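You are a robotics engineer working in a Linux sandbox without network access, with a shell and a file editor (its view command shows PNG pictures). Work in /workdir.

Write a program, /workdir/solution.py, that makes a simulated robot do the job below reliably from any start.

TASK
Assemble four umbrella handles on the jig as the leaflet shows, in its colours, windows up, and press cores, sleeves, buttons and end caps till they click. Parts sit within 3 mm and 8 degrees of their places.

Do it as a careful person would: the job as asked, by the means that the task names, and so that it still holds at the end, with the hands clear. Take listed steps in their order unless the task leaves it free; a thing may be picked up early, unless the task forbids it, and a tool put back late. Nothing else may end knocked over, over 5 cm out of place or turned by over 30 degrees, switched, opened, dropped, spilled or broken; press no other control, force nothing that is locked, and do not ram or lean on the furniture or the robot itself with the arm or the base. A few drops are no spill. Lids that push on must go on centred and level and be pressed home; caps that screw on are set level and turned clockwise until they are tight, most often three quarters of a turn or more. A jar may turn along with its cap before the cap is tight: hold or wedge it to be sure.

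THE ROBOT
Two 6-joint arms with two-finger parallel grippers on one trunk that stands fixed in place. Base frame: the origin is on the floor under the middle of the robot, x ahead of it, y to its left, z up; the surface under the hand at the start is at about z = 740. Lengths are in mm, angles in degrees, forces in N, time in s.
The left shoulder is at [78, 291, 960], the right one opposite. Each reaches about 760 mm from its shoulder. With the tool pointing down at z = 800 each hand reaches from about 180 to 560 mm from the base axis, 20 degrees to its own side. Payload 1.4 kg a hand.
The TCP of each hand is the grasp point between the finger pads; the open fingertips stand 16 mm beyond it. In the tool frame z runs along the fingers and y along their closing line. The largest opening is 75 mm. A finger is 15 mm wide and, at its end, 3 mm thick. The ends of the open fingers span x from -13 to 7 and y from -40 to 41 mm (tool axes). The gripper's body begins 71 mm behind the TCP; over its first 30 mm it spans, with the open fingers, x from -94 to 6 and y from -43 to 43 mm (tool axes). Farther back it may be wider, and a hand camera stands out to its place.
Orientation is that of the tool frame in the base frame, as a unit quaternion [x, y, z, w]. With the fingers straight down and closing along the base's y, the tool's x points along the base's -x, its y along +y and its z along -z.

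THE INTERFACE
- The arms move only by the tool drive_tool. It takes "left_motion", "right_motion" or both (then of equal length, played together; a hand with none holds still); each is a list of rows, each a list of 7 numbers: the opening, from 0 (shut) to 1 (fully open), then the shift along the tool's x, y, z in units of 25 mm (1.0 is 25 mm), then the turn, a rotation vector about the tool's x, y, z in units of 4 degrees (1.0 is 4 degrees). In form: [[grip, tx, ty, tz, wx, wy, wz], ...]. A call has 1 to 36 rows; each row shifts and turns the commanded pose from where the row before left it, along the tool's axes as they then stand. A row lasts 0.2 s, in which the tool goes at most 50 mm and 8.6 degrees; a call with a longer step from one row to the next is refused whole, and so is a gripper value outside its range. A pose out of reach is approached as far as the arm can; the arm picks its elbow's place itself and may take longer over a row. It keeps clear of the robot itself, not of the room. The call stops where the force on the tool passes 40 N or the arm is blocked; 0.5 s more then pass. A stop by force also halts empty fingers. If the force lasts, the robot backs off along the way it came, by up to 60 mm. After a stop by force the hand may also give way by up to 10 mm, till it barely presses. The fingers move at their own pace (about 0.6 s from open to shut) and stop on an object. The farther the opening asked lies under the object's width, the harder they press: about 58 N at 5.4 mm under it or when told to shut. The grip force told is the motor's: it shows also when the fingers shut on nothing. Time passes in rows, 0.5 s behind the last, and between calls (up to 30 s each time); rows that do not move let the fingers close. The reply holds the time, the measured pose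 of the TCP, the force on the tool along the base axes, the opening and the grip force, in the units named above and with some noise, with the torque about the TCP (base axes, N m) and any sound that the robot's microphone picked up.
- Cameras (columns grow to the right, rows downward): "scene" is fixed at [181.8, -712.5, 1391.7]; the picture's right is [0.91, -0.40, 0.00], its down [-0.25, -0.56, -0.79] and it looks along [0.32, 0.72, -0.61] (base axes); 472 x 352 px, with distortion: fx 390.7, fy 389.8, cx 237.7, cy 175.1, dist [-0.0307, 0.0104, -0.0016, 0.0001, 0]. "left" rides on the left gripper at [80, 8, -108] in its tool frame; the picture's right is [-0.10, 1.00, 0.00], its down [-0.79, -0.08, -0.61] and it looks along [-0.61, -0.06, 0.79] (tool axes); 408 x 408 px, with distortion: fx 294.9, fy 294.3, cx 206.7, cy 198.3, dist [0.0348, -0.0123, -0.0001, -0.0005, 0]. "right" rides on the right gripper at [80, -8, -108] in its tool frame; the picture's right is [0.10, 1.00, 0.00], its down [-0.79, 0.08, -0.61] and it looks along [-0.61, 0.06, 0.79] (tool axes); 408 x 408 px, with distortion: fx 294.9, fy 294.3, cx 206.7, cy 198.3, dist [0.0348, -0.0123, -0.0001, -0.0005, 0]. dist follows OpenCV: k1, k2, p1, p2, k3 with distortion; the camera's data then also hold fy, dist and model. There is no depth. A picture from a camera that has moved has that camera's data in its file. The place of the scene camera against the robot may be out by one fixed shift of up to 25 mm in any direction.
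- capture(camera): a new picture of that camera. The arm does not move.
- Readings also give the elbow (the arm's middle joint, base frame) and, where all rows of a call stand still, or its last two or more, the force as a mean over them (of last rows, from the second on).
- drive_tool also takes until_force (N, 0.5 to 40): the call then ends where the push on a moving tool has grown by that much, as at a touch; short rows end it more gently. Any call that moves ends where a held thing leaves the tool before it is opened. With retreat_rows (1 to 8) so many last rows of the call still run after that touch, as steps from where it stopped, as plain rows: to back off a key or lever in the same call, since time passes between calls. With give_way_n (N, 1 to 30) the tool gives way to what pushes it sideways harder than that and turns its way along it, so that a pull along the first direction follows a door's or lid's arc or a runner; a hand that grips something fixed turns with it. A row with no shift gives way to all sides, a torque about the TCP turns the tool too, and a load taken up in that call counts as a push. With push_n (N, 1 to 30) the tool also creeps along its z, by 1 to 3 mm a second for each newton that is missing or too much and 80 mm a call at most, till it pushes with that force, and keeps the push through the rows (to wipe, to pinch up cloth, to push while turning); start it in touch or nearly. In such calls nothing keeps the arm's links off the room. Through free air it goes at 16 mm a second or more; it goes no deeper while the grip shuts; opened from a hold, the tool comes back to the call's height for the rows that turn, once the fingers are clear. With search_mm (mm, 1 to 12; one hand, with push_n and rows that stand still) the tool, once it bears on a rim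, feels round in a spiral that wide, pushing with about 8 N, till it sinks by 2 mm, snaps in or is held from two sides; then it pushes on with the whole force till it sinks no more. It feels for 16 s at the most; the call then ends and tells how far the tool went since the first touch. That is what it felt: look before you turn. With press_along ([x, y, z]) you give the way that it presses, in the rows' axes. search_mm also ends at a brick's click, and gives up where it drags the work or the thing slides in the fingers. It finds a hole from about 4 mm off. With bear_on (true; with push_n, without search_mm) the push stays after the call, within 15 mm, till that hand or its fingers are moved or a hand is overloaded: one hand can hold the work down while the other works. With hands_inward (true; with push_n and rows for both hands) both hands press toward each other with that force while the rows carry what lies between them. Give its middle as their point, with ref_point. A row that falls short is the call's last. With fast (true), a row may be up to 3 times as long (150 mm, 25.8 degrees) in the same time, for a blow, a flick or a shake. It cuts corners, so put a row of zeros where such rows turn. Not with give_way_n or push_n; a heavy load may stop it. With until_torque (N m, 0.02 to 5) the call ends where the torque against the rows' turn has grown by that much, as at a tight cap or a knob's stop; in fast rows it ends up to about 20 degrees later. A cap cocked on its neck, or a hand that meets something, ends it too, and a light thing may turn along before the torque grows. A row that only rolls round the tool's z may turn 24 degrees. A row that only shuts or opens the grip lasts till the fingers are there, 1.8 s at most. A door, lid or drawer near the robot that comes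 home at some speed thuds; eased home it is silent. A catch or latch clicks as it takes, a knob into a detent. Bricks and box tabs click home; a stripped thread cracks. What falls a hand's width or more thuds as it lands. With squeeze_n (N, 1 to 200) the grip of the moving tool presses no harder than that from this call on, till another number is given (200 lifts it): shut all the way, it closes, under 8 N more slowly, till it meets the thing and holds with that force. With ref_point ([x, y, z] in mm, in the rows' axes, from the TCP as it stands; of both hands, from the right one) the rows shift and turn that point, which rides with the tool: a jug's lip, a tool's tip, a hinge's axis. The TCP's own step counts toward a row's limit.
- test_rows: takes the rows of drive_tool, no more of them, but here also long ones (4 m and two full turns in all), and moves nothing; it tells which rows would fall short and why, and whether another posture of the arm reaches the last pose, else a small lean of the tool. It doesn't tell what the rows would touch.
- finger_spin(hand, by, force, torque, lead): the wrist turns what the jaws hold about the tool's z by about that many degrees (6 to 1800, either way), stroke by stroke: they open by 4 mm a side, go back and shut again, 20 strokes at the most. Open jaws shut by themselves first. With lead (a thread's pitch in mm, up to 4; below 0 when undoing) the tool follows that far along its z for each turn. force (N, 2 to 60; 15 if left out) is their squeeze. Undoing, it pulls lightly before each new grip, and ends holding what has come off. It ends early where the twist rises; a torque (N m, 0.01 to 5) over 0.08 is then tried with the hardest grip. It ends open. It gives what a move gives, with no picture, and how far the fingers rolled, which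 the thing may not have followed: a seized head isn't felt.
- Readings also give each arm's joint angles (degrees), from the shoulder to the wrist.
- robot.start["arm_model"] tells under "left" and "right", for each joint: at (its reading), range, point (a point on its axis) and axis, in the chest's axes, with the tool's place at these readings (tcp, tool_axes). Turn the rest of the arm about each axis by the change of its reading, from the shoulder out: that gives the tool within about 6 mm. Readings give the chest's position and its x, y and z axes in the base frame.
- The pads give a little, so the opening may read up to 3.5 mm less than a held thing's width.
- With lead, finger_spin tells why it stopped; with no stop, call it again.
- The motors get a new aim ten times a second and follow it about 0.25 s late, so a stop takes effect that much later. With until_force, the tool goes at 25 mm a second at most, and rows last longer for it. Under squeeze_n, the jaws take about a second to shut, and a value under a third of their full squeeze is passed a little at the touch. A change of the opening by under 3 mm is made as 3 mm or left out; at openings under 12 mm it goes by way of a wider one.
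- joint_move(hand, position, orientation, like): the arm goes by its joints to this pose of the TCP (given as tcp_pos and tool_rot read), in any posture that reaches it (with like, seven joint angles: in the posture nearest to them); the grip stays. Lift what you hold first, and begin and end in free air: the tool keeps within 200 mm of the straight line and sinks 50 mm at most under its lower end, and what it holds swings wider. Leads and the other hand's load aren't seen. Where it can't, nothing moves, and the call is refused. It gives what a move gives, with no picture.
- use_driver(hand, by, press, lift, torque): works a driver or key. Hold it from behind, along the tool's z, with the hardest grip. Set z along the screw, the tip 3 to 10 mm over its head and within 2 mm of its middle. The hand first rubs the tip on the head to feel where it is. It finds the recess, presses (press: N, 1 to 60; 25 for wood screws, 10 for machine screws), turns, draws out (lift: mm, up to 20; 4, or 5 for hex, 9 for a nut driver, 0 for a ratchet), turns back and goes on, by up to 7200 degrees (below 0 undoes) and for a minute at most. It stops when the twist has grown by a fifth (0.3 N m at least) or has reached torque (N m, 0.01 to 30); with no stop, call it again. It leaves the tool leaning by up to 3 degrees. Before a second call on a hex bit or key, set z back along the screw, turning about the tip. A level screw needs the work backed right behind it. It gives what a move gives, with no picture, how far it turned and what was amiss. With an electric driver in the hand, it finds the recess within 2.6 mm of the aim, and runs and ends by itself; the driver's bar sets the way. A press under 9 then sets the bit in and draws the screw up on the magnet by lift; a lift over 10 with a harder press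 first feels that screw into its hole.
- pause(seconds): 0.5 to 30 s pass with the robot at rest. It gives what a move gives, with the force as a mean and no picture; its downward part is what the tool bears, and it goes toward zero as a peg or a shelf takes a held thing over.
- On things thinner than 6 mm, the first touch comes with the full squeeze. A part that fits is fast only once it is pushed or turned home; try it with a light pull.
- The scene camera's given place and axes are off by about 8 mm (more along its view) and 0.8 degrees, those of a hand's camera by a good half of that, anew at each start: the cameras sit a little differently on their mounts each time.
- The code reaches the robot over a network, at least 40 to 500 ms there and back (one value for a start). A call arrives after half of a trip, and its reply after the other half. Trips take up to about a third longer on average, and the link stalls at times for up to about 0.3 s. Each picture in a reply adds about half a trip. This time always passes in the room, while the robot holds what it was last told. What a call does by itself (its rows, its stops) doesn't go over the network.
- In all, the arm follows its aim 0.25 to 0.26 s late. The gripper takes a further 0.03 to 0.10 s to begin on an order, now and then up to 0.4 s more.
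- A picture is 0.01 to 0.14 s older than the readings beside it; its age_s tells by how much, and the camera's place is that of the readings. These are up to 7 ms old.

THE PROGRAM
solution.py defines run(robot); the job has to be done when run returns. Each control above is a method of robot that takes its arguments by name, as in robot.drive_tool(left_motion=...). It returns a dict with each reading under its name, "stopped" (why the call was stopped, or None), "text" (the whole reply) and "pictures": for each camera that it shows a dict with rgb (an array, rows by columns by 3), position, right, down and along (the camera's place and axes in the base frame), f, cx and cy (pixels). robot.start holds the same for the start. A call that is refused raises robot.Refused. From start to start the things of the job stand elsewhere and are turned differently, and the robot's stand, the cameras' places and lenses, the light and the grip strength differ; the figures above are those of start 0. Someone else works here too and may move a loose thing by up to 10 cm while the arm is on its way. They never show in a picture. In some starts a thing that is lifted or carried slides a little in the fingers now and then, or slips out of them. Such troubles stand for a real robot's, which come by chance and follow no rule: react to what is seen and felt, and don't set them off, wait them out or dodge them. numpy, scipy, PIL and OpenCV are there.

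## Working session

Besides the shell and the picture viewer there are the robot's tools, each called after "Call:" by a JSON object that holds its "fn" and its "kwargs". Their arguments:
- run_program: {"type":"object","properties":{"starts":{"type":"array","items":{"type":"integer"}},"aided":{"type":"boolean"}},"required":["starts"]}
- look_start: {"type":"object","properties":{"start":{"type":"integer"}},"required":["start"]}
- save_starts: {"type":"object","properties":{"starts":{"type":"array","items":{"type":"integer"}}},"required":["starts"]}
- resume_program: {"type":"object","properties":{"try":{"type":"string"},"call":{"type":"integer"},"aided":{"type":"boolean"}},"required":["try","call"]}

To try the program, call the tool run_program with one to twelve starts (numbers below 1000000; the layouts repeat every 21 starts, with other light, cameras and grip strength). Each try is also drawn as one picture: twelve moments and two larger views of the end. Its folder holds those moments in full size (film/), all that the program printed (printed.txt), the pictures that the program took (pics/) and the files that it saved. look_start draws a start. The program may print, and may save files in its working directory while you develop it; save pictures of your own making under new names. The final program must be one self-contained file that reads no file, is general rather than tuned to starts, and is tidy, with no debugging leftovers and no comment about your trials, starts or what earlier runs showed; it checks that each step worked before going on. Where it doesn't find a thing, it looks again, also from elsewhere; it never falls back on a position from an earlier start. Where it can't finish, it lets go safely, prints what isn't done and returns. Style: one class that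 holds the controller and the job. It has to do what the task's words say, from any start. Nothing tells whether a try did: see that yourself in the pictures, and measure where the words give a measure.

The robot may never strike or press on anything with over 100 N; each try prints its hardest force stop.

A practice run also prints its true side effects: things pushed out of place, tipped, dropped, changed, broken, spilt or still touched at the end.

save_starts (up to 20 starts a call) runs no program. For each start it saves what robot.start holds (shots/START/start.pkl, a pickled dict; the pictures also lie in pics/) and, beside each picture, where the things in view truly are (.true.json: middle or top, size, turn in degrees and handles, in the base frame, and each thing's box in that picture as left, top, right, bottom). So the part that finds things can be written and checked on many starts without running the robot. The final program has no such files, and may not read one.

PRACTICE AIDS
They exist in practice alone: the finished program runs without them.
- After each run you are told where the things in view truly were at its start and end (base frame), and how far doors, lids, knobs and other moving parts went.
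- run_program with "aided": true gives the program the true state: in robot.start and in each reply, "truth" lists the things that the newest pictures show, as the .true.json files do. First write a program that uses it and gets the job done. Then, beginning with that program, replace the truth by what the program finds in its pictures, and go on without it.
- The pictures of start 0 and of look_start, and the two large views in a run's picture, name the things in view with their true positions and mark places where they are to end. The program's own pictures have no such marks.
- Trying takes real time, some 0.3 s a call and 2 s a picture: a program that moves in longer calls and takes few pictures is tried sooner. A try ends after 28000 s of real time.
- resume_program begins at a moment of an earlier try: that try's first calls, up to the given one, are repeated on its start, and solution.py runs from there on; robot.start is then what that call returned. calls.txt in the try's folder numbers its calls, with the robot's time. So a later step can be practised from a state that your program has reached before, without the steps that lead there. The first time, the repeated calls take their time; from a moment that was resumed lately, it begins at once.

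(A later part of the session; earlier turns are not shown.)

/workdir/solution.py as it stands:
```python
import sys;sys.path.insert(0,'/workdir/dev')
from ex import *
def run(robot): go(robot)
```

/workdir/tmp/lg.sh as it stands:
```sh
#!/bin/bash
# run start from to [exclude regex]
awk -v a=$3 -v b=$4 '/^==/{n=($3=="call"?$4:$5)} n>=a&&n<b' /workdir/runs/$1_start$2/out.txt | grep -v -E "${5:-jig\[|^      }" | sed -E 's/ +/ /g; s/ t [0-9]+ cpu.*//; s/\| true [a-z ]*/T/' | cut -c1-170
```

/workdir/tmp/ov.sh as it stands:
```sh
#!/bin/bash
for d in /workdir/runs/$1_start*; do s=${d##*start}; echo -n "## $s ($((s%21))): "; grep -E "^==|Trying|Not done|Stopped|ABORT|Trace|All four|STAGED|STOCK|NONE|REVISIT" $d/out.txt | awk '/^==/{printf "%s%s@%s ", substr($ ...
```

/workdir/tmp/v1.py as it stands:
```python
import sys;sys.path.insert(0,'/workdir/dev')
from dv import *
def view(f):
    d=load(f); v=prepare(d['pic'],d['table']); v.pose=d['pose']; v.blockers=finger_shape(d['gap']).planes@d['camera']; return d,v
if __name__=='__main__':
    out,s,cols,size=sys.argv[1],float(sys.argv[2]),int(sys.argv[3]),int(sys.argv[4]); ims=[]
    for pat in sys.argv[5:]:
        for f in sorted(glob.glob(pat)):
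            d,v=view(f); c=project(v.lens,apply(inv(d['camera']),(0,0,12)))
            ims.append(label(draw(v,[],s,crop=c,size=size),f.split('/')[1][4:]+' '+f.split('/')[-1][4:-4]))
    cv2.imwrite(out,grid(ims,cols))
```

```bash
cd /workdir; rm -rf src_ctx14b; cp -r src src_ctx14b; bash tmp/ov.sh 048 | sed -E 's/(cor|cat|sle|but|cap)[0-3]@//g' | cut -c1-520; python tmp/k5.py 048 | cut -c1-200
```

```text
## 211 (1): SURVEY cle@81 S S 134 178 230 273 316 353 425 466 512 561 611 659 721 789 S 814 871 S 892 971 1043 1085 1119 1163 [All four handles are assem] end@1208 
## 213 (3): SURVEY cle@76 S S S 145 184 239 279 323 359 396 454 500 546 588 636 720 782 840 S 862 927 986 1044 1088 1123 [All four handles are assem] end@1164 
## 216 (6): SURVEY 78 125 168 207 244 278 338 381 S 401 434 481 544 595 643 S 669 732 S 754 817 S 838 897 [arm met something on its w] 903 [arm met something on its w] 910 [arm met something on its w] 917 [arm met something on its w] 924 [arm met something on its w] 939 [arm met something on its w] 946 S 973 1035 1079 1114 1151 [All four handles are assem] end@1193 
## 217 (7): SURVEY cle@81 S 105 153 191 230 271 314 348 [catch is not where it was ] 356 S 381 416 460 508 557 606 645 S 668 725 789 849 910 954 995 1034 [All four handles are assem] end@1077 
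## 218 (8): SURVEY cle@82 S S 131 174 233 276 315 369 411 449 S 473 S 499 546 587 627 690 734 S 761 823 887 951 1007 1048 1085 1119 [All four handles are assem] end@1164 
## 220 (10): SURVEY cle@76 S cle@87 S cle@101 S 122 166 252 290 333 377 407 S 432 482 [arm met something on its w] 496 S 523 581 625 676 722 772 S 794 865 [fingers do not get round t] 884 S 912 975 1035 1092 1129 1170 1213 [All four handles are assem] end@1256 
## 222 (12): SURVEY cle@78 S 102 143 191 234 275 S 296 326 373 421 457 502 557 607 651 S 672 742 805 870 926 965 1003 1040 [All four handles are assem] end@1089 
## 225 (15): SURVEY cle@77 S S 124 169 216 275 310 367 [arm met something on its w] 373 S 397 440 475 S 500 540 583 634 679 723 S 750 813 874 939 1002 1054 1094 1133 [All four handles are assem] end@1179 
## 226 (16): SURVEY cle@78 S S S 146 192 233 268 313 371 401 S 423 477 S 497 546 591 642 687 738 795 858 921 997 1033 1065 1109 [All four handles are assem] end@1150 
## 227 (17): SURVEY cle@82 S S 131 175 219 255 298 342 391 427 S 451 504 551 597 648 703 [fingers missed the button] 720 S 744 806 865 922 995 1036 1073 1113 [All four handles are assem] end@1154 
## 228 (18): SURVEY cle@79 S [fingers do not get round t] cle@124 [fingers missed the button] cle@145 [fingers do not get round t] cle@157 [fingers missed the button] cle@178 S 208 256 300 339 384 424 471 544 601 644 692 741 782 S 805 868 [button sits askew in the f] 896 S 995 S 1016 S 1039 1103 [fingers missed the button] 1125 [fingers missed the button] 1146 [button is not where it was] 1154 [button is not where it was] 1162 [fingers do not get round t] 1180 [fingers do not get round t] 1198 [fingers missed the b
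## 229 (19): SURVEY cle@78 S S 124 [arm met something on its w] 180 [Trying again: no hand can ] 192 242 S 263 318 364 414 452 490 [catch is not where it was ] 501 S 526 573 S 598 S 620 664 709 756 803 847 909 S 931 988 1048 1112 1150 1184 1227 [All four handles are assem] end@1269 
211 lllll 1 1 1>4 4    | lllll 3 3 2>3 3    | rrlll 1 1 1 1      | rrlrl 1 1 2>1 -   
213 lllll 1 1 1 1      | rllll 3 3 3>4 3    | rrlrl 1 1 2>4 4    | rrrrl 0 0 0 -     
216 lllll 1 1 1 1      | rllll 1 1 1 1      | rrlll 0 0 2>3 2    | rrlrl 0 0 3>5 -   
217 lllll 1 1 3>5 5    | lllll 1 1 2>5 5    | rllll 1 1 4>2 1    | rrlrl 1 1 2>1 -   
218 lllll 4 4 4 4      | rllrl 1 1 1>4 3    | rrlrl 1 1 3>2 1    | rrlrl 1 1 1 -     
220 lllll 1 1 1 1      | rllll 2 2 2 2      | rllrl 1 1 3>4 2    | rrlrl 1 1 1 -     
222 lllll 1 1 2>1 1    | rrlll 1 1 1>4 4    | rrlrl 2 2 3>4 3    | rrlrl 1 1 1 -     
225 lllll 0 0 4 4      | lllll 1 1 1 1      | rrlll 2 2 2 2      | rrlrl 2 2 2 -     
226 lllll 3 2 4>3 3    | rllll 2 2 1>6 5    | rrlrl 0 0 0 0      | rrlrl 1 1 1 -     
227 rllll 1 1 1>2 2    | rllrl 1 1 1>5 5    | rllrl 1 1 2>4 3    | rrlrl 0>1 1 2>3 - 
228 lllll 0 0 0 0      | rllll 2 2 5>2 2    | rllrl 1 1 5>1 1    | rrlrl 3 3 4>3 -   
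229 lllll 2 2 3 3      | lllll 0 0 1>2 2    | rllll 3 3 2>6 6    | lrlrl 2 2 2>4 -   
```

```bash
cd /workdir && ls runs | tail -15 && bash tmp/ov.sh 048 | cut -c1-220 | tail -40; tail -3 runs/048_start228/out.txt
```

```text
045_start85
046_start85
047_start85
048_start211
048_start213
048_start216
048_start217
048_start218
048_start220
048_start222
048_start225
048_start226
048_start227
048_start228
048_start229
## 211 (1): SURVEY cle@81 S S cor0@134 cor1@178 cor2@230 cor3@273 cat0@316 cat1@353 cat2@425 cat3@466 sle0@512 sle1@561 sle2@611 sle3@659 but0@721 but1@789 S but1@814 but2@871 S but2@892 but3@971 cap0@1043 cap1@1085 cap2
## 213 (3): SURVEY cle@76 S S S cor0@145 cor1@184 cor2@239 cor3@279 cat0@323 cat1@359 cat2@396 cat3@454 sle0@500 sle1@546 sle2@588 sle3@636 but0@720 but1@782 but2@840 S but2@862 but3@927 cap0@986 cap1@1044 cap2@1088 cap3
## 216 (6): SURVEY cor0@78 cor1@125 cor2@168 cor3@207 cat0@244 cat1@278 cat2@338 cat3@381 S cat3@401 sle0@434 sle1@481 sle2@544 sle3@595 but0@643 S but0@669 but1@732 S but1@754 but2@817 S but2@838 but3@897 [arm met somet
## 217 (7): SURVEY cle@81 S cor0@105 cor1@153 cor2@191 cor3@230 cat0@271 cat1@314 cat2@348 [catch is not where it was ] cat2@356 S cat2@381 cat3@416 sle0@460 sle1@508 sle2@557 sle3@606 but0@645 S but0@668 but1@725 but2@7
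## 218 (8): SURVEY cle@82 S S cor0@131 cor1@174 cor2@233 cor3@276 cat0@315 cat1@369 cat2@411 cat3@449 S cat3@473 S cat3@499 sle0@546 sle1@587 sle2@627 sle3@690 but0@734 S but0@761 but1@823 but2@887 but3@951 cap0@1007 cap
## 220 (10): SURVEY cle@76 S cle@87 S cle@101 S cor0@122 cor1@166 cor2@252 cor3@290 cat0@333 cat1@377 cat2@407 S cat2@432 cat3@482 [arm met something on its w] cat3@496 S cat3@523 sle0@581 sle1@625 sle2@676 sle3@722 but0
## 222 (12): SURVEY cle@78 S cor0@102 cor1@143 cor2@191 cor3@234 cat0@275 S cat0@296 cat1@326 cat2@373 cat3@421 sle0@457 sle1@502 sle2@557 sle3@607 but0@651 S but0@672 but1@742 but2@805 but3@870 cap0@926 cap1@965 cap2@10
## 225 (15): SURVEY cle@77 S S cor0@124 cor1@169 cor2@216 cor3@275 cat0@310 cat1@367 [arm met something on its w] cat1@373 S cat1@397 cat2@440 cat3@475 S cat3@500 sle0@540 sle1@583 sle2@634 sle3@679 but0@723 S but0@750 b
## 226 (16): SURVEY cle@78 S S S cor0@146 cor1@192 cor2@233 cor3@268 cat0@313 cat1@371 cat2@401 S cat2@423 cat3@477 S cat3@497 sle0@546 sle1@591 sle2@642 sle3@687 but0@738 but1@795 but2@858 but3@921 cap0@997 cap1@1033 ca
## 227 (17): SURVEY cle@82 S S cor0@131 cor1@175 cor2@219 cor3@255 cat0@298 cat1@342 cat2@391 cat3@427 S cat3@451 sle0@504 sle1@551 sle2@597 sle3@648 but0@703 [fingers missed the button] but0@720 S but0@744 but1@806 but2
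## 228 (18): SURVEY cle@79 S [fingers do not get round t] cle@124 [fingers missed the button] cle@145 [fingers do not get round t] cle@157 [fingers missed the button] cle@178 S cor0@208 cor1@256 cor2@300 cor3@339 cat0@38
## 229 (19): SURVEY cle@78 S S cor0@124 [arm met something on its w] cor0@180 [Trying again: no hand can ] cor0@192 cor1@242 S cor1@263 cor2@318 cor3@364 cat0@414 cat1@452 cat2@490 [catch is not where it was ] cat2@501 S
== end  call 1721 t 2593 cpu 178 MB 313
drag left [ 0.01  0.   -0.03 -0.   -0.   -0.02 -0.02 -0.11  0.03 -0.02 -0.    0.14]
drag right [-0.   -0.01 -0.02 -0.02 -0.   -0.   -0.03 -0.08  0.    0.07  0.03 -0.05]
```

```bash
cd /workdir && cat build.py && wc -l src/*.py && diff -r src src_ctx14b && echo same
```

```text
import glob,sys
src=''.join(open(f).read() for f in sorted(glob.glob('/workdir/src/[a-z]_*.py')))
open('/workdir/dev/prog.py','w').write(src.rstrip()+'\n')
if 'final' in sys.argv: open('/workdir/solution.py','w').write(src.rstrip()+'\n')
   123 src/a_geom.py
   421 src/b_vision.py
   294 src/c_models.py
   357 src/d_job.py
   183 src/e_move.py
   302 src/f_find.py
   176 src/g_plan.py
   425 src/h_handle.py
   146 src/i_job.py
  2427 total
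same
```

```bash
cd /workdir && grep -H "All four\|Not done" runs/048_*/out.txt; bash tmp/ov.sh 048 | grep "^## 228\|^## 229\|^## 216" 
```

```text
runs/048_start211/out.txt:All four handles are assembled.
runs/048_start213/out.txt:All four handles are assembled.
runs/048_start216/out.txt:All four handles are assembled.
runs/048_start217/out.txt:All four handles are assembled.
runs/048_start218/out.txt:All four handles are assembled.
runs/048_start220/out.txt:All four handles are assembled.
runs/048_start222/out.txt:All four handles are assembled.
runs/048_start225/out.txt:All four handles are assembled.
runs/048_start226/out.txt:All four handles are assembled.
runs/048_start227/out.txt:All four handles are assembled.
runs/048_start228/out.txt:All four handles are assembled.
runs/048_start229/out.txt:All four handles are assembled.
## 216 (6): SURVEY cor0@78 cor1@125 cor2@168 cor3@207 cat0@244 cat1@278 cat2@338 cat3@381 S cat3@401 sle0@434 sle1@481 sle2@544 sle3@595 but0@643 S but0@669 but1@732 S but1@754 but2@817 S but2@838 but3@897 [arm met something on its w] but3@903 [arm met something on its w] but3@910 [arm met something on its w] but3@917 [arm met something on its w] but3@924 [arm met something on its w] but3@939 [arm met something on its w] but3@946 S but3@973 cap0@1035 cap1@1079 cap2@1114 cap3@1151 [All four handles are assem] end@1193 
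## 228 (18): SURVEY cle@79 S [fingers do not get round t] cle@124 [fingers missed the button] cle@145 [fingers do not get round t] cle@157 [fingers missed the button] cle@178 S cor0@208 cor1@256 cor2@300 cor3@339 cat0@384 cat1@424 cat2@471 cat3@544 sle0@601 sle1@644 sle2@692 sle3@741 but0@782 S but0@805 but1@868 [button sits askew in the f] but1@896 S but1@995 S but1@1016 S but1@1039 but2@1103 [fingers missed the button] but2@1125 [fingers missed the button] but2@1146 [button is not where it was] but2@1154 [button is not where it was] but2@1162 [fingers do not get round t] but2@1180 [fingers do not get round t] but2@1198 [fingers missed the button] but2@1219 S but2@1240 but3@1302 S but3@1327 S but3@1438 S but3@1462 S but3@1486 cap0@1548 cap1@1592 cap2@1638 cap3@1683 [All four handles are assem] end@1721 
## 229 (19): SURVEY cle@78 S S cor0@124 [arm met something on its w] cor0@180 [Trying again: no hand can ] cor0@192 cor1@242 S cor1@263 cor2@318 cor3@364 cat0@414 cat1@452 cat2@490 [catch is not where it was ] cat2@501 S cat2@526 cat3@573 S cat3@598 S cat3@620 sle0@664 sle1@709 sle2@756 sle3@803 but0@847 but1@909 S but1@931 but2@988 but3@1048 cap0@1112 cap1@1150 cap2@1184 cap3@1227 [All four handles are assem] end@1269 
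```

```bash
cd /workdir && cat src/g_plan.py src/h_handle.py src/i_job.py
```

```text
    # ------------------------------------------------------------------------------ choosing grasps

    def seat(self, kind, slot, back=0.):
        """The pose of a part in its handle, or so far back along its way in."""
        return self.jig @ shift(y=PEGS[slot]) @ shift(*(kind.seat - back * kind.way))

    def raised(self, hand, poses, *heights):
        """Tool poses on the way up from poses: square to the closing line, off the jig's wall, leaning for reach."""
        x, y, z = np.moveaxis(apply(inv(self.jig) @ shift(-8), poses[..., :3, 3]), -1, 0)
        side = np.sign(x) * ((np.abs(x) < 55) & (np.abs(y) < 180) & (z < -5))
        closing, back = poses[..., :3, 1], -poses[..., :3, 2]
        ways = np.multiply.outer(side, (.2, 0, 0)) + (0, 0, 1)
        ways -= closing * (closing * ways).sum(-1, keepdims=True)
        hinges = np.cross(unit((poses - base_of(hand))[..., :3, 3] * (1, 1, 0)), (0, 0, 1))

        def lifted(height, lean):
            result = poses.copy()
            result[..., :3, :3] = Rotation.from_rotvec(hinges * lean * height / 800).as_matrix() @ poses[..., :3, :3]
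            result[..., :3, 3] += height * ways / np.maximum(ways[..., 2:], .4)
            return result

        rooms = np.array([self.angles(hand, lifted(55, lean))[1] for lean in range(4)])
        straight = (rooms.max(0) < -1) | (side * back[..., 0] > .2)
        ways, leans = np.where(straight[..., None], back, ways), np.argmax(np.minimum(rooms, 8), 0) * ~straight
        return [lifted(height, leans[..., None]) for height in heights]

    def crowding(self, hand, poses, openings, scene):
        """The cost of how near to other things the hand comes at poses and on its way down to them."""
        skins, worst = hand_points(np.broadcast_to(openings, len(poses))), np.full(len(poses), 9.)
        for stage in self.raised(hand, poses, 0, 11, 24, 37, 50):
            free = worst >= -2
            if free.any():
                points = skins[free] @ np.swapaxes(stage[free, :3, :3], 1, 2) + stage[free, None, :3, 3]
                gaps = distance(points, scene) - np.minimum(.05 * (16 - SKIN[:, 2]), 5)
                worst[free] = np.minimum(worst[free], gaps.min(1))
        return np.where(worst < -2, np.inf, .3 * np.maximum(0, 3.5 - worst) ** 2 + 6 * np.maximum(0, -worst))

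    def awkwardness(self, hand, poses):
        """The cost of tool poses for an arm: near its limits, the trunk or the room's wall, or leaning sideways."""
        possible = (headroom(poses) >= TABLE) & (poses[..., 2, 2] < -.4) & (np.abs(poses[..., 2, 1]) < .62)
        costs, poses = np.full(possible.shape, np.inf), poses[possible]
        backed = [self.angles(hand, pose)[1] for pose in (poses, shift(z=45) @ poses, poses @ shift(z=-50))]
        room = np.minimum(backed[0], np.maximum(backed[1] + 4, backed[2] + 2))
        camera, body, wrist = poses @ (80, 0, -108, 1), poses @ (-38, 0, -53, 1), (poses @ (-44, 0, -240, 1))[:, :2]
        forearm = wrist + 135 * unit(wrist - base_of(hand)[:2, 3])
        gaps = [norm(np.maximum(centre[:, [0, 2]] - TRUNK_EDGE, 0), axis=1) - radius
                for centre, radius in ((camera, 29), (body, 77))]
        gaps += [self.jig[1, 3] + TABLE_SIDE + 8 - y for y in (forearm[:, 1], camera[:, 1] + 45, body[:, 1] + 75)]
        gap = np.min(gaps + [norm(camera[:, :2] - base_of(hand)[:2, 3], axis=1) - 100], axis=0)
        cost = (np.maximum(14 - room, 0) / 8) ** 2 + (np.maximum(30 - gap, 0) / 10) ** 2 + (poses[:, 2, 1] / .33) ** 2
        costs[possible] = np.where((room < 1) | (gap < 8), np.inf, cost)
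        return costs

    def distrust(self, poses):
        """The cost of tool poses that are like those of grasps which came to nothing."""
        misses = ((poses - failure)[:, :3] / (.4, .4, .4, 15) for failure in self.failures)
        return sum(8 * np.exp(-(miss ** 2).sum((1, 2))) for miss in misses)

    def blindness(self, hand, poses, place):
        """The cost of tool poses from which the jig's wall hides a place."""
        wall = self.work.planes[:1] @ inv(self.jig) @ shift(*place)
        return 2 * hidden((poses @ self.arms[hand].camera)[:, :3, 3] - place, wall, 0)

    def weakness(self, hand, kind, poses):
        """The cost of tool poses in which the wrist could hardly press a part home."""
        axes = self.axes(kind)
        pushes = np.array([self.strongest(hand, joints, axes, .3) @ axes[0] for joints in self.angles(hand, poses)[0]])
        return np.maximum(0, 31 - pushes) / 2

    def plan(self, thing, grasps, targets, extra=0.):
        """The cheapest of some grasps that takes a thing to one of the target poses, or None."""
        scene, best, limit = self.surroundings(thing), None, 60.
        for hand, symmetry in product(HANDS, grasps.symmetries[:thing.sides]):
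            start = thing.pose @ symmetry
            poses = start @ grasps.poses
            costs = grasps.costs + self.awkwardness(hand, poses) + self.distrust(poses)
            costs += self.blindness(hand, poses, start[:3, 3])
            if grasps is self.kinds['cap'].fitting:
                costs += self.weakness(hand, thing.kind, targets[0] @ grasps.poses)
            for batch in np.array_split(np.argsort(costs), len(costs) // 200 + 1):
                batch = batch[costs[batch] + np.min(extra) < limit]
                if not len(batch):
                    break
                crowding = np.array([self.crowding(hand, poses[batch], grasps.widths[batch] + play, scene)
                                     + (14 - play) / 5 for play in (14, 8)])
                for cost, narrow, number in sorted(zip(costs[batch] + crowding.min(0), crowding.argmin(0), batch)):
                    if cost + np.min(extra) >= limit:
                        break
                    ends, width = targets @ grasps.poses[number], grasps.widths[number]
                    totals = cost + self.awkwardness(hand, ends) + extra
                    if totals.min() >= limit:
                        continue
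                    rows = np.argsort(totals)[:3]
                    total = (totals[rows] + self.crowding(hand, shift(z=4) @ ends[rows], width + 8, scene)).min()
                    if total < limit:
                        limit = total - .1
                        best = Record(cost=total, hand=hand, symmetry=symmetry, start=start, width=width,
                                      grasp=grasps.poses[number], opening=width + 14 - 6 * narrow)
        return best

    def in_the_way(self, place, margin=0.):
        """Whether a place is where the handles will be, or behind them."""
        x, y, _ = apply(inv(self.jig), place)
        return -122 - margin < x < 140 and abs(y) < 160 + margin

    def shortlist(self, thing, places, rest, grasps, goals, extra):
        """The best poses for a part that lies so at one of some places, with the cost of taking it on to a goal."""
        poses = np.array([shift(*place[:2], TABLE) @ turn('z', yaw) @ rest
                          for place in places for yaw in range(-180, 180, 15)])
        onward, luck = np.full(len(poses), 30.), self.chance.uniform(0, 2, len(poses))
        for hand in HANDS:
            costs, tools, widths = np.full(len(poses), 30.), poses.copy(), np.zeros(len(poses))
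            for symmetry in grasps.symmetries[:thing.sides or 4]:
                holds = rest @ symmetry @ grasps.poses
                steep = (holds[:, 2, 2] < -.62) & (np.abs(holds[:, 2, 1]) < .4)
                usable = np.flatnonzero(steep & (headroom(holds) > 1.5))
                ends = (self.awkwardness(hand, goals[:, None] @ grasps.poses[usable]) + extra[:, None]).min(0)
                for cost, number in sorted(zip(grasps.costs[usable] + ends, usable))[:6]:
                    if cost < costs.min() + 3:
                        starts = poses @ symmetry @ grasps.poses[number]
                        totals = cost + self.awkwardness(hand, starts)
                        better = totals < costs
                        costs[better], tools[better] = totals[better], starts[better]
                        widths[better] = grasps.widths[number]
            best = np.argsort(costs + luck)[:200]
            crowding = self.crowding(hand, tools[best], widths[best] + 14, self.surroundings(thing))
            onward[best] = np.minimum(onward[best], costs[best] + np.clip(crowding - crowding.min(initial=6), 0, 8))
        best = np.argsort(onward + luck)[:150]
        return poses[best], onward[best]

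    def free_places(self, thing):
        """Places on the bare table that have room for a thing."""
        scene, need = self.surroundings(thing), 26 + .45 * np.sqrt(thing.kind.area[1])
        room = 3 * cv2.distanceTransform(np.pad(self.bare, 1), cv2.DIST_L2, 3)[1:-1, 1:-1]
        ring = need * np.vstack([arc(0, radius, count=12)[:, [1, 2, 0]] for radius in (.3, .65, 1)])
        places = [place for place in CELLS[:150:9, ::9][room[:150:9, ::9] > .7 * need]
                  if place[1] < self.jig[1, 3] + TABLE_SIDE - 170 and not self.in_the_way(place, need - 15)
                  and distance(place + ring, scene).min() > 4]
        if not places:
            raise RuntimeError('there is no room on the table')
        return places

    def stopovers(self, thing, slot):
        """Poses on the table for a thing, and the cost of going on from each: upright ones, then ones as it lies now.

        A round part that has rolled is turned back by steps, and a button that lies upside down goes on its side first.
        """
        kind, places = thing.kind, self.free_places(thing)
        seat = self.seat(kind, slot, kind.short)
        poses, onward = self.shortlist(thing, places, kind.rests[0], kind.fitting, seat[None], np.zeros(1))
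        targets = np.vstack([poses @ inv(kind.rests[0]) @ tilt for tilt in kind.tilts])
        extra = np.concatenate([onward] + [onward + 3] * (len(kind.tilts) - 1))
        rest = grounded(kind.shape, frame(thing.pose[:3, :3]))
        upright = max((rest @ symmetry)[2, 2] for symmetry in kind.grasps.symmetries[:thing.sides])
        if kind.keyed and upright < .8:
            roll = np.degrees(np.arctan2(rest[2, 1], rest[2, 2]))
            return (poses @ turn('x', roll - 38 * np.sign(roll)), onward), None
        if kind.keyed or upright > .95:
            return (targets, extra), (poses @ turn('x', 180 * (rest[2, 2] < 0)), onward)
        if upright < -.9:
            side, tipped = (grounded(kind.shape, turn('x', angle)) for angle in (90, 110))
            targets, extra = self.shortlist(thing, places, side, kind.grasps, targets[::5], extra[::5])
            targets = targets @ inv(side) @ tipped
        poses, onward = self.shortlist(thing, places, rest, kind.grasps, targets[::5], extra[::5])
        return (np.vstack([targets, poses]), np.r_[extra, onward + 5]), (poses, onward + 5)

    def plan_stopover(self, thing, slot):
        """The best way to put a thing down elsewhere: a plan or None, with its targets and their costs."""
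        square, rough = self.stopovers(thing, slot)
        options = [(self.plan(thing, thing.kind.grasps, *square), *square)]
        if not thing.kind.round and not (options[0][0] and options[0][0].cost < rough[1].min() + 9):
            turns = frame(thing.pose[:3, :3].T) @ LEANS @ twist(np.r_[0, 0, 0, self.chance.uniform(-3, 3, 3)])
            grasps = grasp_set(rough_grasps(thing.kind.shape, turns), [np.eye(4)])
            options.append((self.plan(thing, grasps, *rough), *rough))
        return min(options, key=lambda option: option[0].cost if option[0] else np.inf)

    # ------------------------------------------------------------------------------ taking and putting down

    def blockers(self, view, skip=None):
        """The planes of the held part and of the loose things near the camera, in its frame."""
        arm, planes = self.arms[view.hand], [np.zeros((0, 20, 4))]
        for thing in self.loose():
            pose = inv(arm.camera) @ arm.grip if thing is arm.held else inv(view.pose) @ thing.pose
            if thing is not skip and norm(pose[:3, 3]) < 260:
                planes.append(thing.kind.shape.planes @ inv(pose))
        return np.vstack(planes)

    def glance(self, hand):
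        """A new picture, placed by the jig if that is in it."""
        view = self.look(hand)
        self.sight_jig(view, self.blockers(view))
        return view

    def locate(self, thing, view):
        """Corrects a thing's pose by a view, unless it is hidden or sunk in a handle; tells whether the view agrees."""
        guess, doubt = inv(view.pose) @ thing.pose, thing.doubt + spread(.7, .3)
        blockers = self.surroundings(thing).planes @ shift(z=2.5) @ view.pose
        seen, unhidden = (len(visible(view, guess, thing.kind.shape, planes)[0]) for planes in (blockers, None))
        if seen < max(12, .55 * unhidden) or in_handle(thing):
            return True
        reach = min(30, 2.5 * np.sqrt(np.trace(doubt[:3, :3])) * view.lens['f'] / guess[2, 3])
        sharp = sharpen(view, *thing.kind.contrast)
        result = measure(sharp, thing.kind, thing.pose, doubt, blockers=blockers, reach=reach)
        if result.quality > .25:
            thing.pose, thing.doubt = result.place, result.doubt
        return result.quality > .25

    def feel_floor(self, thing, view):
        """Lowers the open fingers till they stand beside a flat part, which tells its height better than a picture."""
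        self.move(view.hand, [shift(z=-13) @ self.tool(view.hand)], FEELING)
        rise = self.lowest(view.hand, self.tool(view.hand)) + thing.kind.rests[0][2, 3] - thing.pose[2, 3]
        sight = (thing.pose - view.pose)[:3, 3]
        if -5.5 < rise < 4:
            thing.pose = shift(*sight * rise / sight[2]) @ thing.pose

    def note_grip(self, hand, thing, grasp):
        """Works out how a part sits in the fingers that have just shut on it and squared it."""
        arm = self.arms[hand]
        grip = inv(self.tool(hand)) @ thing.pose
        if thing.kind.round:
            axis = grip[:3, 0]
            correction = np.cross(axis, unit(axis * (1, 0, 1)))
            turns = np.diag([.7, 1., .7]) ** 2
        else:
            correction = np.cross(grip[:3, :3] @ grasp[:3, 1], (0, 1, 0))
            turns = np.diag([.8, 1.5, .8]) ** 2
        grip[:3, :3] = cv2.Rodrigues(correction)[0] @ grip[:3, :3]
        grip[1, 3] = inv(grasp)[1, 3]
        doubt, back = spread([1.2, .35, 1.2], 0), adjoint(frame(grip[:3, :3].T))
        doubt[3:, 3:] = turns
        arm.held, arm.grip, arm.grip_quality = thing, grip, .8
        arm.first_grip, arm.grip_doubt = grip, back @ doubt @ back.T

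    def check_grip(self, view):
        """Corrects where the held part sits in the fingers."""
        arm = self.arms[view.hand]
        if arm.gap < 4:
            raise RuntimeError('the %s has slipped out of the fingers' % arm.held.kind.name)
        kind, guess, start = arm.held.kind, inv(arm.camera) @ arm.first_grip, inv(arm.camera) @ arm.grip
        sharp = sharpen(view, *kind.contrast)
< truncated lines 242-456 >
...stalls += 1
                if kind.lift and left > 4:
                    left = min(left, self.slide(hand, slot, self.aim(hand, slot, left + 3, place + (0, 1))))
        return left < kind.short + 6

    def press_harder(self, hand):
        """Takes a core or sleeve anew, the fingers leaning more along it to spare the wrist, and presses again."""
        arm = self.arms[hand]
        kind, pose = arm.held.kind, self.tool(hand) @ arm.grip
        lean = np.degrees(np.arcsin(self.tool(hand)[:3, 2] @ pose[:3, 0]))
        pitches = np.arange(lean + 6, 57, 3)
        if kind.name == 'cap' or not len(pitches):
            return False
        pivot = self.tool(hand) @ inv(PAD)
        tools = np.array([pivot @ turn('y', lean - pitch) @ PAD for pitch in pitches])
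        crowding = self.crowding(hand, tools, arm.gap + 12, self.surroundings(arm.held))
        costs = self.awkwardness(hand, tools) + crowding - pitches / 5
        if np.isinf(costs.min()):
            return False
        self.set_fingers(hand, arm.gap + 12)
        self.move(hand, [tools[np.argmin(costs)]], .2)
        self.settle(hand, tools[np.argmin(costs)], (1.5, 1, 1.5, 3, 3, 3), tries=3)
        self.set_fingers(hand, 0)
        arm.first_grip = arm.grip = inv(self.tool(hand)) @ pose
        arm.grip_quality = 0.
        return self.press(hand, self.axes(kind))

    def mount(self, hand, slot):
        """Puts the held part in its place and sees that it is home."""
        thing = self.arms[hand].held
        kind, thing.clicks = thing.kind, self.clicks
        if np.isinf(self.awkwardness(hand, self.aim(hand, slot, kind.short)[None])[0]):
            raise RuntimeError('the %s sits askew in the fingers' % kind.name)
        self.travel(hand, shift(z=12) @ self.aim(hand, slot, kind.clear))
        self.sight(hand)
        if kind.round:
            self.move(hand, [self.aim(hand, slot, kind.clear)], .3)
        self.move(hand, [self.aim(hand, slot, kind.entry + 9, (-12 * (kind.name == 'button'), 0))], .25)
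        self.sight(hand)
        belief = (1 + ((ASIDES - kind.aside) ** 2).sum(1) / 2) ** -2.5
        if kind.name == 'button':
            self.move(hand, [self.aim(hand, slot, kind.entry + 3, (-12, 0))], .2)
            self.note_touch(hand, self.tap(hand, slot) - kind.entry)
            self.slide(hand, slot, shift(z=4) @ self.tool(hand))
        for _ in range(3):
            aside = self.enter(hand, slot, belief)
            if kind.name == 'button' or self.advance(hand, slot, aside):
                if not kind.round:
                    self.let_go(hand)
                    self.secure(hand, thing, slot)
                    return
                if self.clicks > thing.clicks or self.press(hand, self.axes(kind)) or self.press_harder(hand):
                    self.note_fitted(thing, slot)
                    self.let_go(hand)
                    return
        raise RuntimeError('the %s does not go home' % kind.name)

    def secure(self, hand, thing, slot):
        """Sees a catch or button home that was let go at its seat; tells whether it was there."""
        return (self.check_catch if thing.kind.name == 'catch' else self.press_button)(hand, thing, slot)

    def revisit(self, thing, slot):
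        """Comes back to a catch or button that was last known at its seat; if it isn't there, it has fallen."""
        grasps = thing.kind.fitting
        poses = self.seat(thing.kind, slot, thing.kind.short) @ grasps.poses
        _, hand, number = min((cost, hand, number) for hand in HANDS
                              for number, cost in enumerate(self.awkwardness(hand, poses) + grasps.costs))
        self.make_room(hand)
        self.arms[hand].opening = 40.
        self.travel(hand, shift(z=30) @ poses[number])
        if not self.secure(hand, thing, slot):
            thing.pose = fallen(thing.pose)

    def poke(self, hand, place):
        """Shuts the fingers and sets their tips on a place from above; gives how far above it they come to rest."""
        self.set_fingers(hand, 0)
        pose = tips_on(self.tool(hand), place)
        self.move(hand, [shift(z=5) @ pose], .25)
        self.settle(hand, shift(z=4) @ pose, (1.5, 1, 2, 4, 4, 6), tries=3)
        self.move(hand, [shift(z=-7 - (self.tool(hand) - pose)[2, 3]) @ self.tool(hand)], FEELING)
        return (self.tool(hand) - pose)[2, 3]

    def square_up(self, hand, seat):
        """Pinches a button that has just been pressed, as that leaves it and its catch leaning in their play."""
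        pitch = np.degrees(np.arcsin(self.tool(hand)[:3, 2] @ seat[:3, 0]))
        pose = seat @ pinch(turn('y', -pitch) @ DOWN, np.array([.5, 0, 0]))
        self.move(hand, [shift(z=5) @ self.tool(hand), shift(z=10) @ pose], .2)
        self.set_fingers(hand, 22)
        self.move(hand, [pose], .2)
        if self.settle(hand, pose, (1.2, .6, 1, 1.5, 3, 2), tries=3) < 3:
            self.set_fingers(hand, 0)
            self.nudge(hand, seat[:3, :3].T, 2, 0)
            self.drive({hand: [(self.neutral(hand), 1.)]})
            self.set_fingers(hand, 22)

    def press_button(self, hand, thing, slot):
        """Presses a button in its window with the fingertips till it clicks; tells whether they found it there.

        One that won't click is taken out.  Its faces look alike, so only this shows that it lies upside down.
        """
        for across in (2, 3):
            if self.clicks == thing.clicks:
                self.glance(hand)
                there = self.poke(hand, apply(self.seat(thing.kind, slot), (0, 0, 5.5))) > -3.5
                if there:
                    self.nudge(hand, self.axes(thing.kind), 4, across)
                    self.press(hand, self.axes(thing.kind))
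                if self.clicks > thing.clicks:
                    self.square_up(hand, self.seat(thing.kind, slot))
                self.move(hand, self.raised(hand, self.tool(hand), 30), .3)
                self.set_fingers(hand, 40)
                if not there:
                    return False
        if self.clicks > thing.clicks:
            self.note_fitted(thing, slot)
        else:
            thing.pose, thing.doubt, thing.sides = self.seat(thing.kind, slot) @ turn('x', 180), spread(1.5, 3), 2
            self.shift_aside(thing, slot)
        return True

    def check_catch(self, hand, thing, slot):
        """Looks whether a catch is in its slot; one that stands too high is tapped down, or else taken out."""
        for _ in range(3):
            view, seat = self.look(hand), self.seat(thing.kind, slot)
            self.sight_jig(view, thing.kind.shape.planes @ inv(inv(view.pose) @ seat))
            sharp, core = sharpen(view, *thing.kind.contrast), self.work.planes @ inv(inv(view.pose) @ self.jig)
            guesses = [inv(view.pose) @ self.seat(thing.kind, slot, height) for height in (0, 3, 6, 9, 12)]
            result = max((fit(sharp, thing.kind.shape, guess, spread([.5, .7, 1.5], 2), core) for guess in guesses),
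                         key=lambda option: option.quality)
            if coloured(view, result.pose, thing.kind.patch[-1:], 'beige') < .25:
                return False
            thing.pose, thing.doubt = view.pose @ result.pose, spread(1.5, 3)
            height = (inv(seat) @ thing.pose)[2, 3]
            if height < 2.5:
                self.note_fitted(thing, slot)
                return True
            self.poke(hand, apply(seat, (0, 0, height + 12)))
            for above, pace in ((10, FEELING), (42, .3)):
                self.move(hand, [tips_on(self.tool(hand), apply(seat, (0, 0, above)))], pace)
            self.set_fingers(hand, 40)
        return self.shift_aside(thing, slot)

    def note_fitted(self, thing, slot):
        """Makes a part a piece of the work on the jig."""
        thing.slot, model = slot, plain(thing.kind.shape.solids) if thing.kind.name == 'catch' else thing.kind.shape
        self.work = combine([(np.eye(4), self.work), (shift(y=PEGS[slot]) @ shift(*thing.kind.seat), model)])

    # ------------------------------------------------------------------------------ the job

    def shift_aside(self, thing, slot, direct=None):
        """Moves a thing to the bare table, unless taking it straight to the jig is easier; tells whether it did."""
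        plan, targets, extra = self.plan_stopover(thing, slot)
        if direct and (plan is None or direct.cost < plan.cost + 4 + 5 * thing.moves):
            return False
        x, y, _ = apply(inv(self.jig), thing.pose[:3, 3])
        cramped = -135 < x < 60 and abs(y) < 175 and not thing.kind.keyed and not in_handle(thing)
        if cramped and (plan is None or plan.cost > 14 and thing.kind.round or plan.cost > 26 and x > 17):
            self.drag_out(thing, 24 if x > 8 else -45)
        elif plan is None:
            raise RuntimeError('no hand can take the ' + thing.kind.name)
        else:
            self.pick(thing, plan, False)
            self.put_down(plan.hand, targets, extra)
            thing.moves += 1
        return True

    def give_back(self, hand):
        """Draws the held part out of its mate and puts it down; if it is gone, notes where to look for it."""
        arm = self.arms[hand]
        thing, slot = arm.held, min(range(4), key=lambda slot: norm(self.offset(hand, slot)[1]))
        left, aside = self.offset(hand, slot)
        at_seat = -10 < left < thing.kind.clear and norm(aside) < 35
        if self.set_fingers(hand, 0) < 4:
            pose, arm.held = self.tool(hand) @ arm.grip, None
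            thing.pose = pose if at_seat else fallen(pose)
            if not thing.kind.round and norm(aside) < 35:
                thing.pose = frame(pose[:3, :3], self.seat(thing.kind, slot)[:3, 3])
        else:
            way_out = self.axes(thing.kind)[0] * at_seat * (left - thing.kind.clear)
            with suppress(RuntimeError):
                self.move(hand, [shift(*way_out) @ self.tool(hand)], .2)
            if at_seat and thing.kind.upset:
                arm.grip, thing.pose = arm.grip @ turn('z', 180), thing.pose @ turn('z', 180)
            self.put_down(hand, *self.stopovers(thing, slot)[0])
        thing.kind.upset = thing.kind.name == 'cap'

    def recover(self):
        """Empties both hands and lifts them clear."""
        for hand, arm in self.arms.items():
            if arm.held:
                self.give_back(hand)
            self.lift_clear(hand)

    def release(self):
        """Lowers what a hand holds onto whatever is below it, and lets go of it there."""
        for hand, arm in self.arms.items():
            if arm.held:
                with suppress(*self.troubles):
                    self.move(hand, [shift(z=TABLE - self.lowest(hand, self.tool(hand))) @ self.tool(hand)], FEELING)
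                with suppress(*self.troubles):
                    self.let_go(hand)

    def persist(self, step, tries):
        """Repeats a step till it reports that it is done, recovering after each trouble; tells whether it got done."""
        for _ in range(tries):
            try:
                if step():
                    return True
            except self.troubles as trouble:
                print('Trying again:', trouble)
                for remedy in (self.recover, self.recover, self.recover, self.release):
                    with suppress(*self.troubles):
                        remedy()
                        break
        return False

    def complete(self):
        """Whether every part is on the jig or known to lie somewhere."""
        return not any(self.wanted(kind, colour) for kind in self.kinds.values() for colour in kind.colours)

    def find_all(self):
        """Surveys the table and looks closely at doubtful finds; tells whether nothing is missing."""
        self.survey()
        for thing in self.loose():
            if thing.score < .6:
                self.inspect(thing)
        return self.complete()

    def clear_jig(self):
        """Moves away the catches and buttons that the handles would cover or screen."""
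        for thing in self.loose('catch') + self.loose('button'):
            if self.in_the_way(thing.pose[:3, 3]):
                if not self.inspect(thing):
                    self.find_all()
                    return False
                if self.in_the_way(thing.pose[:3, 3]):
                    nearest = np.argmin(np.abs(PEGS - apply(inv(self.jig), thing.pose[:3, 3])[1]))
                    self.shift_aside(thing, nearest if thing.kind.name == 'catch' else BUTTONS.index(thing.colour))
        return not any(self.in_the_way(thing.pose[:3, 3]) for thing in self.loose('catch') + self.loose('button'))

    def fitted(self, kind, slot):
        return any(thing.kind is kind and thing.slot == slot for thing in self.things)

    def fit_part(self, kind, slot):
        """One go at getting a part onto the jig; tells whether it is there."""
        if self.fitted(kind, slot):
            return True
        target = self.seat(kind, slot, kind.short)[None]
        for thing in self.loose(kind.name, kind.colours[slot]):
            if not kind.round and norm((thing.pose - target[0])[:3, 3]) < 30:
                self.revisit(thing, slot)
                return self.fitted(kind, slot)
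        if not self.loose(kind.name, kind.colours[slot]):
            self.survey()

        def effort(thing):
            plan = self.plan(thing, kind.fitting, target)
            return plan.cost if plan else 50 + norm((thing.pose - target[0])[:3, 3])

        things = self.loose(kind.name, kind.colours[slot])
        thing = min(things, key=effort, default=None)
        if thing and self.inspect(thing):
            plan = self.plan(thing, kind.fitting, target)
            if plan and plan.cost < 4 or not self.shift_aside(thing, slot, plan):
                self.pick(thing, plan, True)
                self.mount(plan.hand, slot)
        return self.fitted(kind, slot)

    def withdraw(self):
        """Takes both hands back to where they began, high over the table."""
        for hand in HANDS:
            self.park(hand)
        for hand, arm in self.arms.items():
            self.travel(hand, arm.home)
        return True

    def assemble(self):
        """Does each step of the leaflet for all four handles before the next, and says what is left undone."""
        self.persist(self.find_all, 5)
        slots = range(4) if self.things else []
        for kind in self.kinds.values():
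            if kind.name in ('core', 'sleeve'):
                self.persist(self.clear_jig, 20)
            slots = [slot for slot in slots if self.persist(partial(self.fit_part, kind, slot), 24)]
        self.persist(self.withdraw, 3)
        missing = [f'{kind.name} of handle {slot + 1}'
                   for kind in self.kinds.values() for slot in range(4) if not self.fitted(kind, slot)]
        print('Not done: ' + ', '.join(missing) if missing else 'All four handles are assembled.')


def run(robot):
    Assembler(robot).assemble()
```

```bash
cd /workdir && bash tmp/lg.sh 048 216 895 950 | cut -c1-230 | head -70
```

```text
== button 3 call 897
 [901] REPLY right hand out of reach, approached as far as the arm can: row 14 (row 14: the arm would meet the robot's body; short by 3.0 mm and 7.0 degrees)
Trying again: the arm met something on its way
 in steer < move < travel < look_at < find_again < inspect < fit_part < persist call 901
== button 3 call 903
 [908] REPLY right hand out of reach, approached as far as the arm can: row 10 (row 10: the arm would meet the robot's body; short by 4.0 mm and 7.0 degrees)
Trying again: the arm met something on its way
 in steer < move < travel < look_at < find_again < inspect < fit_part < persist call 908
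== button 3 call 910
 [915] REPLY right hand out of reach, approached as far as the arm can: row 10 (row 10: the arm would meet the robot's body; short by 3.0 mm and 5.0 degrees)
Trying again: the arm met something on its way
 in steer < move < travel < look_at < find_again < inspect < fit_part < persist call 915
== button 3 call 917
 [922] REPLY right hand out of reach, approached as far as the arm can: row 13 (row 13: the arm would meet the robot's body; short by 3.0 mm and 7.0 degrees)
Trying again: the arm met something on its way
 in steer < move < travel < look_at < find_again < inspect < fit_part < persist call 922
== button 3 call 924
 inspect[924+6] yellow button (255 -351 744) yaw -154 tilt 2 s0.95 -> (257 -350 744) yaw -151 tilt 2 s0.89 T(256 -351 744) yaw -152.0 tilt 0
 stage? yellow button (257 -350 744) yaw -151 tilt 2 s0.89 direct right 4.8
 pick[930] right cost 4.8 w 11.2 open 25.2 [ 0.5 0. 16.3 0. -0. 0. ] tool [-0. -2. 29.]
 locate[932] button True [-0.08 -0.24 0.42 1.7 -1. -0.18] T(256 -351 744) yaw -152.0 tilt 0
 locate[934] button True [-0.29 -0.13 -0.09 1.53 1.09 -0.05] T(256 -351 744) yaw -152.0 tilt 0
 locate[936] button True [-0.59 0.34 -0.55 0.75 -0.43 0.27] T(256 -351 744) yaw -152.0 tilt 0
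 [937] REPLY right hand out of reach, approached as far as the arm can: row 5 (row 5: the arm would meet the robot's body; short by 5.0 mm and 0.0 degrees)
Trying again: the arm met something on its way
 in steer < move < feel_floor < pick < fit_part < persist call 937
== button 3 call 939
 [944] REPLY right hand out of reach, approached as far as the arm can: row 12 (row 12: the arm would meet the robot's body; short by 4.0 mm and 7.0 degrees)
Trying again: the arm met something on its way
 in steer < move < travel < look_at < find_again < inspect < fit_part < persist call 944
== button 3 call 946
 inspect[946+6] yellow button (256 -351 744) yaw 29 tilt 4 s0.89 -> (257 -351 744) yaw 28 tilt 0 s0.96 T(256 -351 744) yaw -152.0 tilt 0
 stage? yellow button (257 -351 744) yaw 28 tilt 0 s0.96 direct right 11.0
 pick[952] right cost 1.3 w 16.3 open 30.3 [ 0. 1.1 15. -4.7 -4.7 -89.9] tool [ -3. -6. -62.]
 locate[954] button True [-0.84 -0.37 0.67 -0.05 -0.16 0.17] T(256 -351 744) yaw -152.0 tilt 0
 locate[956] button True [-0.33 0.23 -0.35 -0.05 -0.21 0.56] T(256 -351 744) yaw -152.0 tilt 0
 locate[958] button True [ 0.25 -0.05 0.16 -1.57 -0.45 -0.37] T(256 -351 744) yaw -152.0 tilt 0
 settle 0.82 in 5 
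 grip[967] gap 15.6 Q 0.50 [ 0. -0.21 0.04 -0.89 0.05 0.06] 
 settle 0.89 in 0 
 STAGED yellow button (549 -263 744) yaw 90 tilt 0 s0.96 call 973
```

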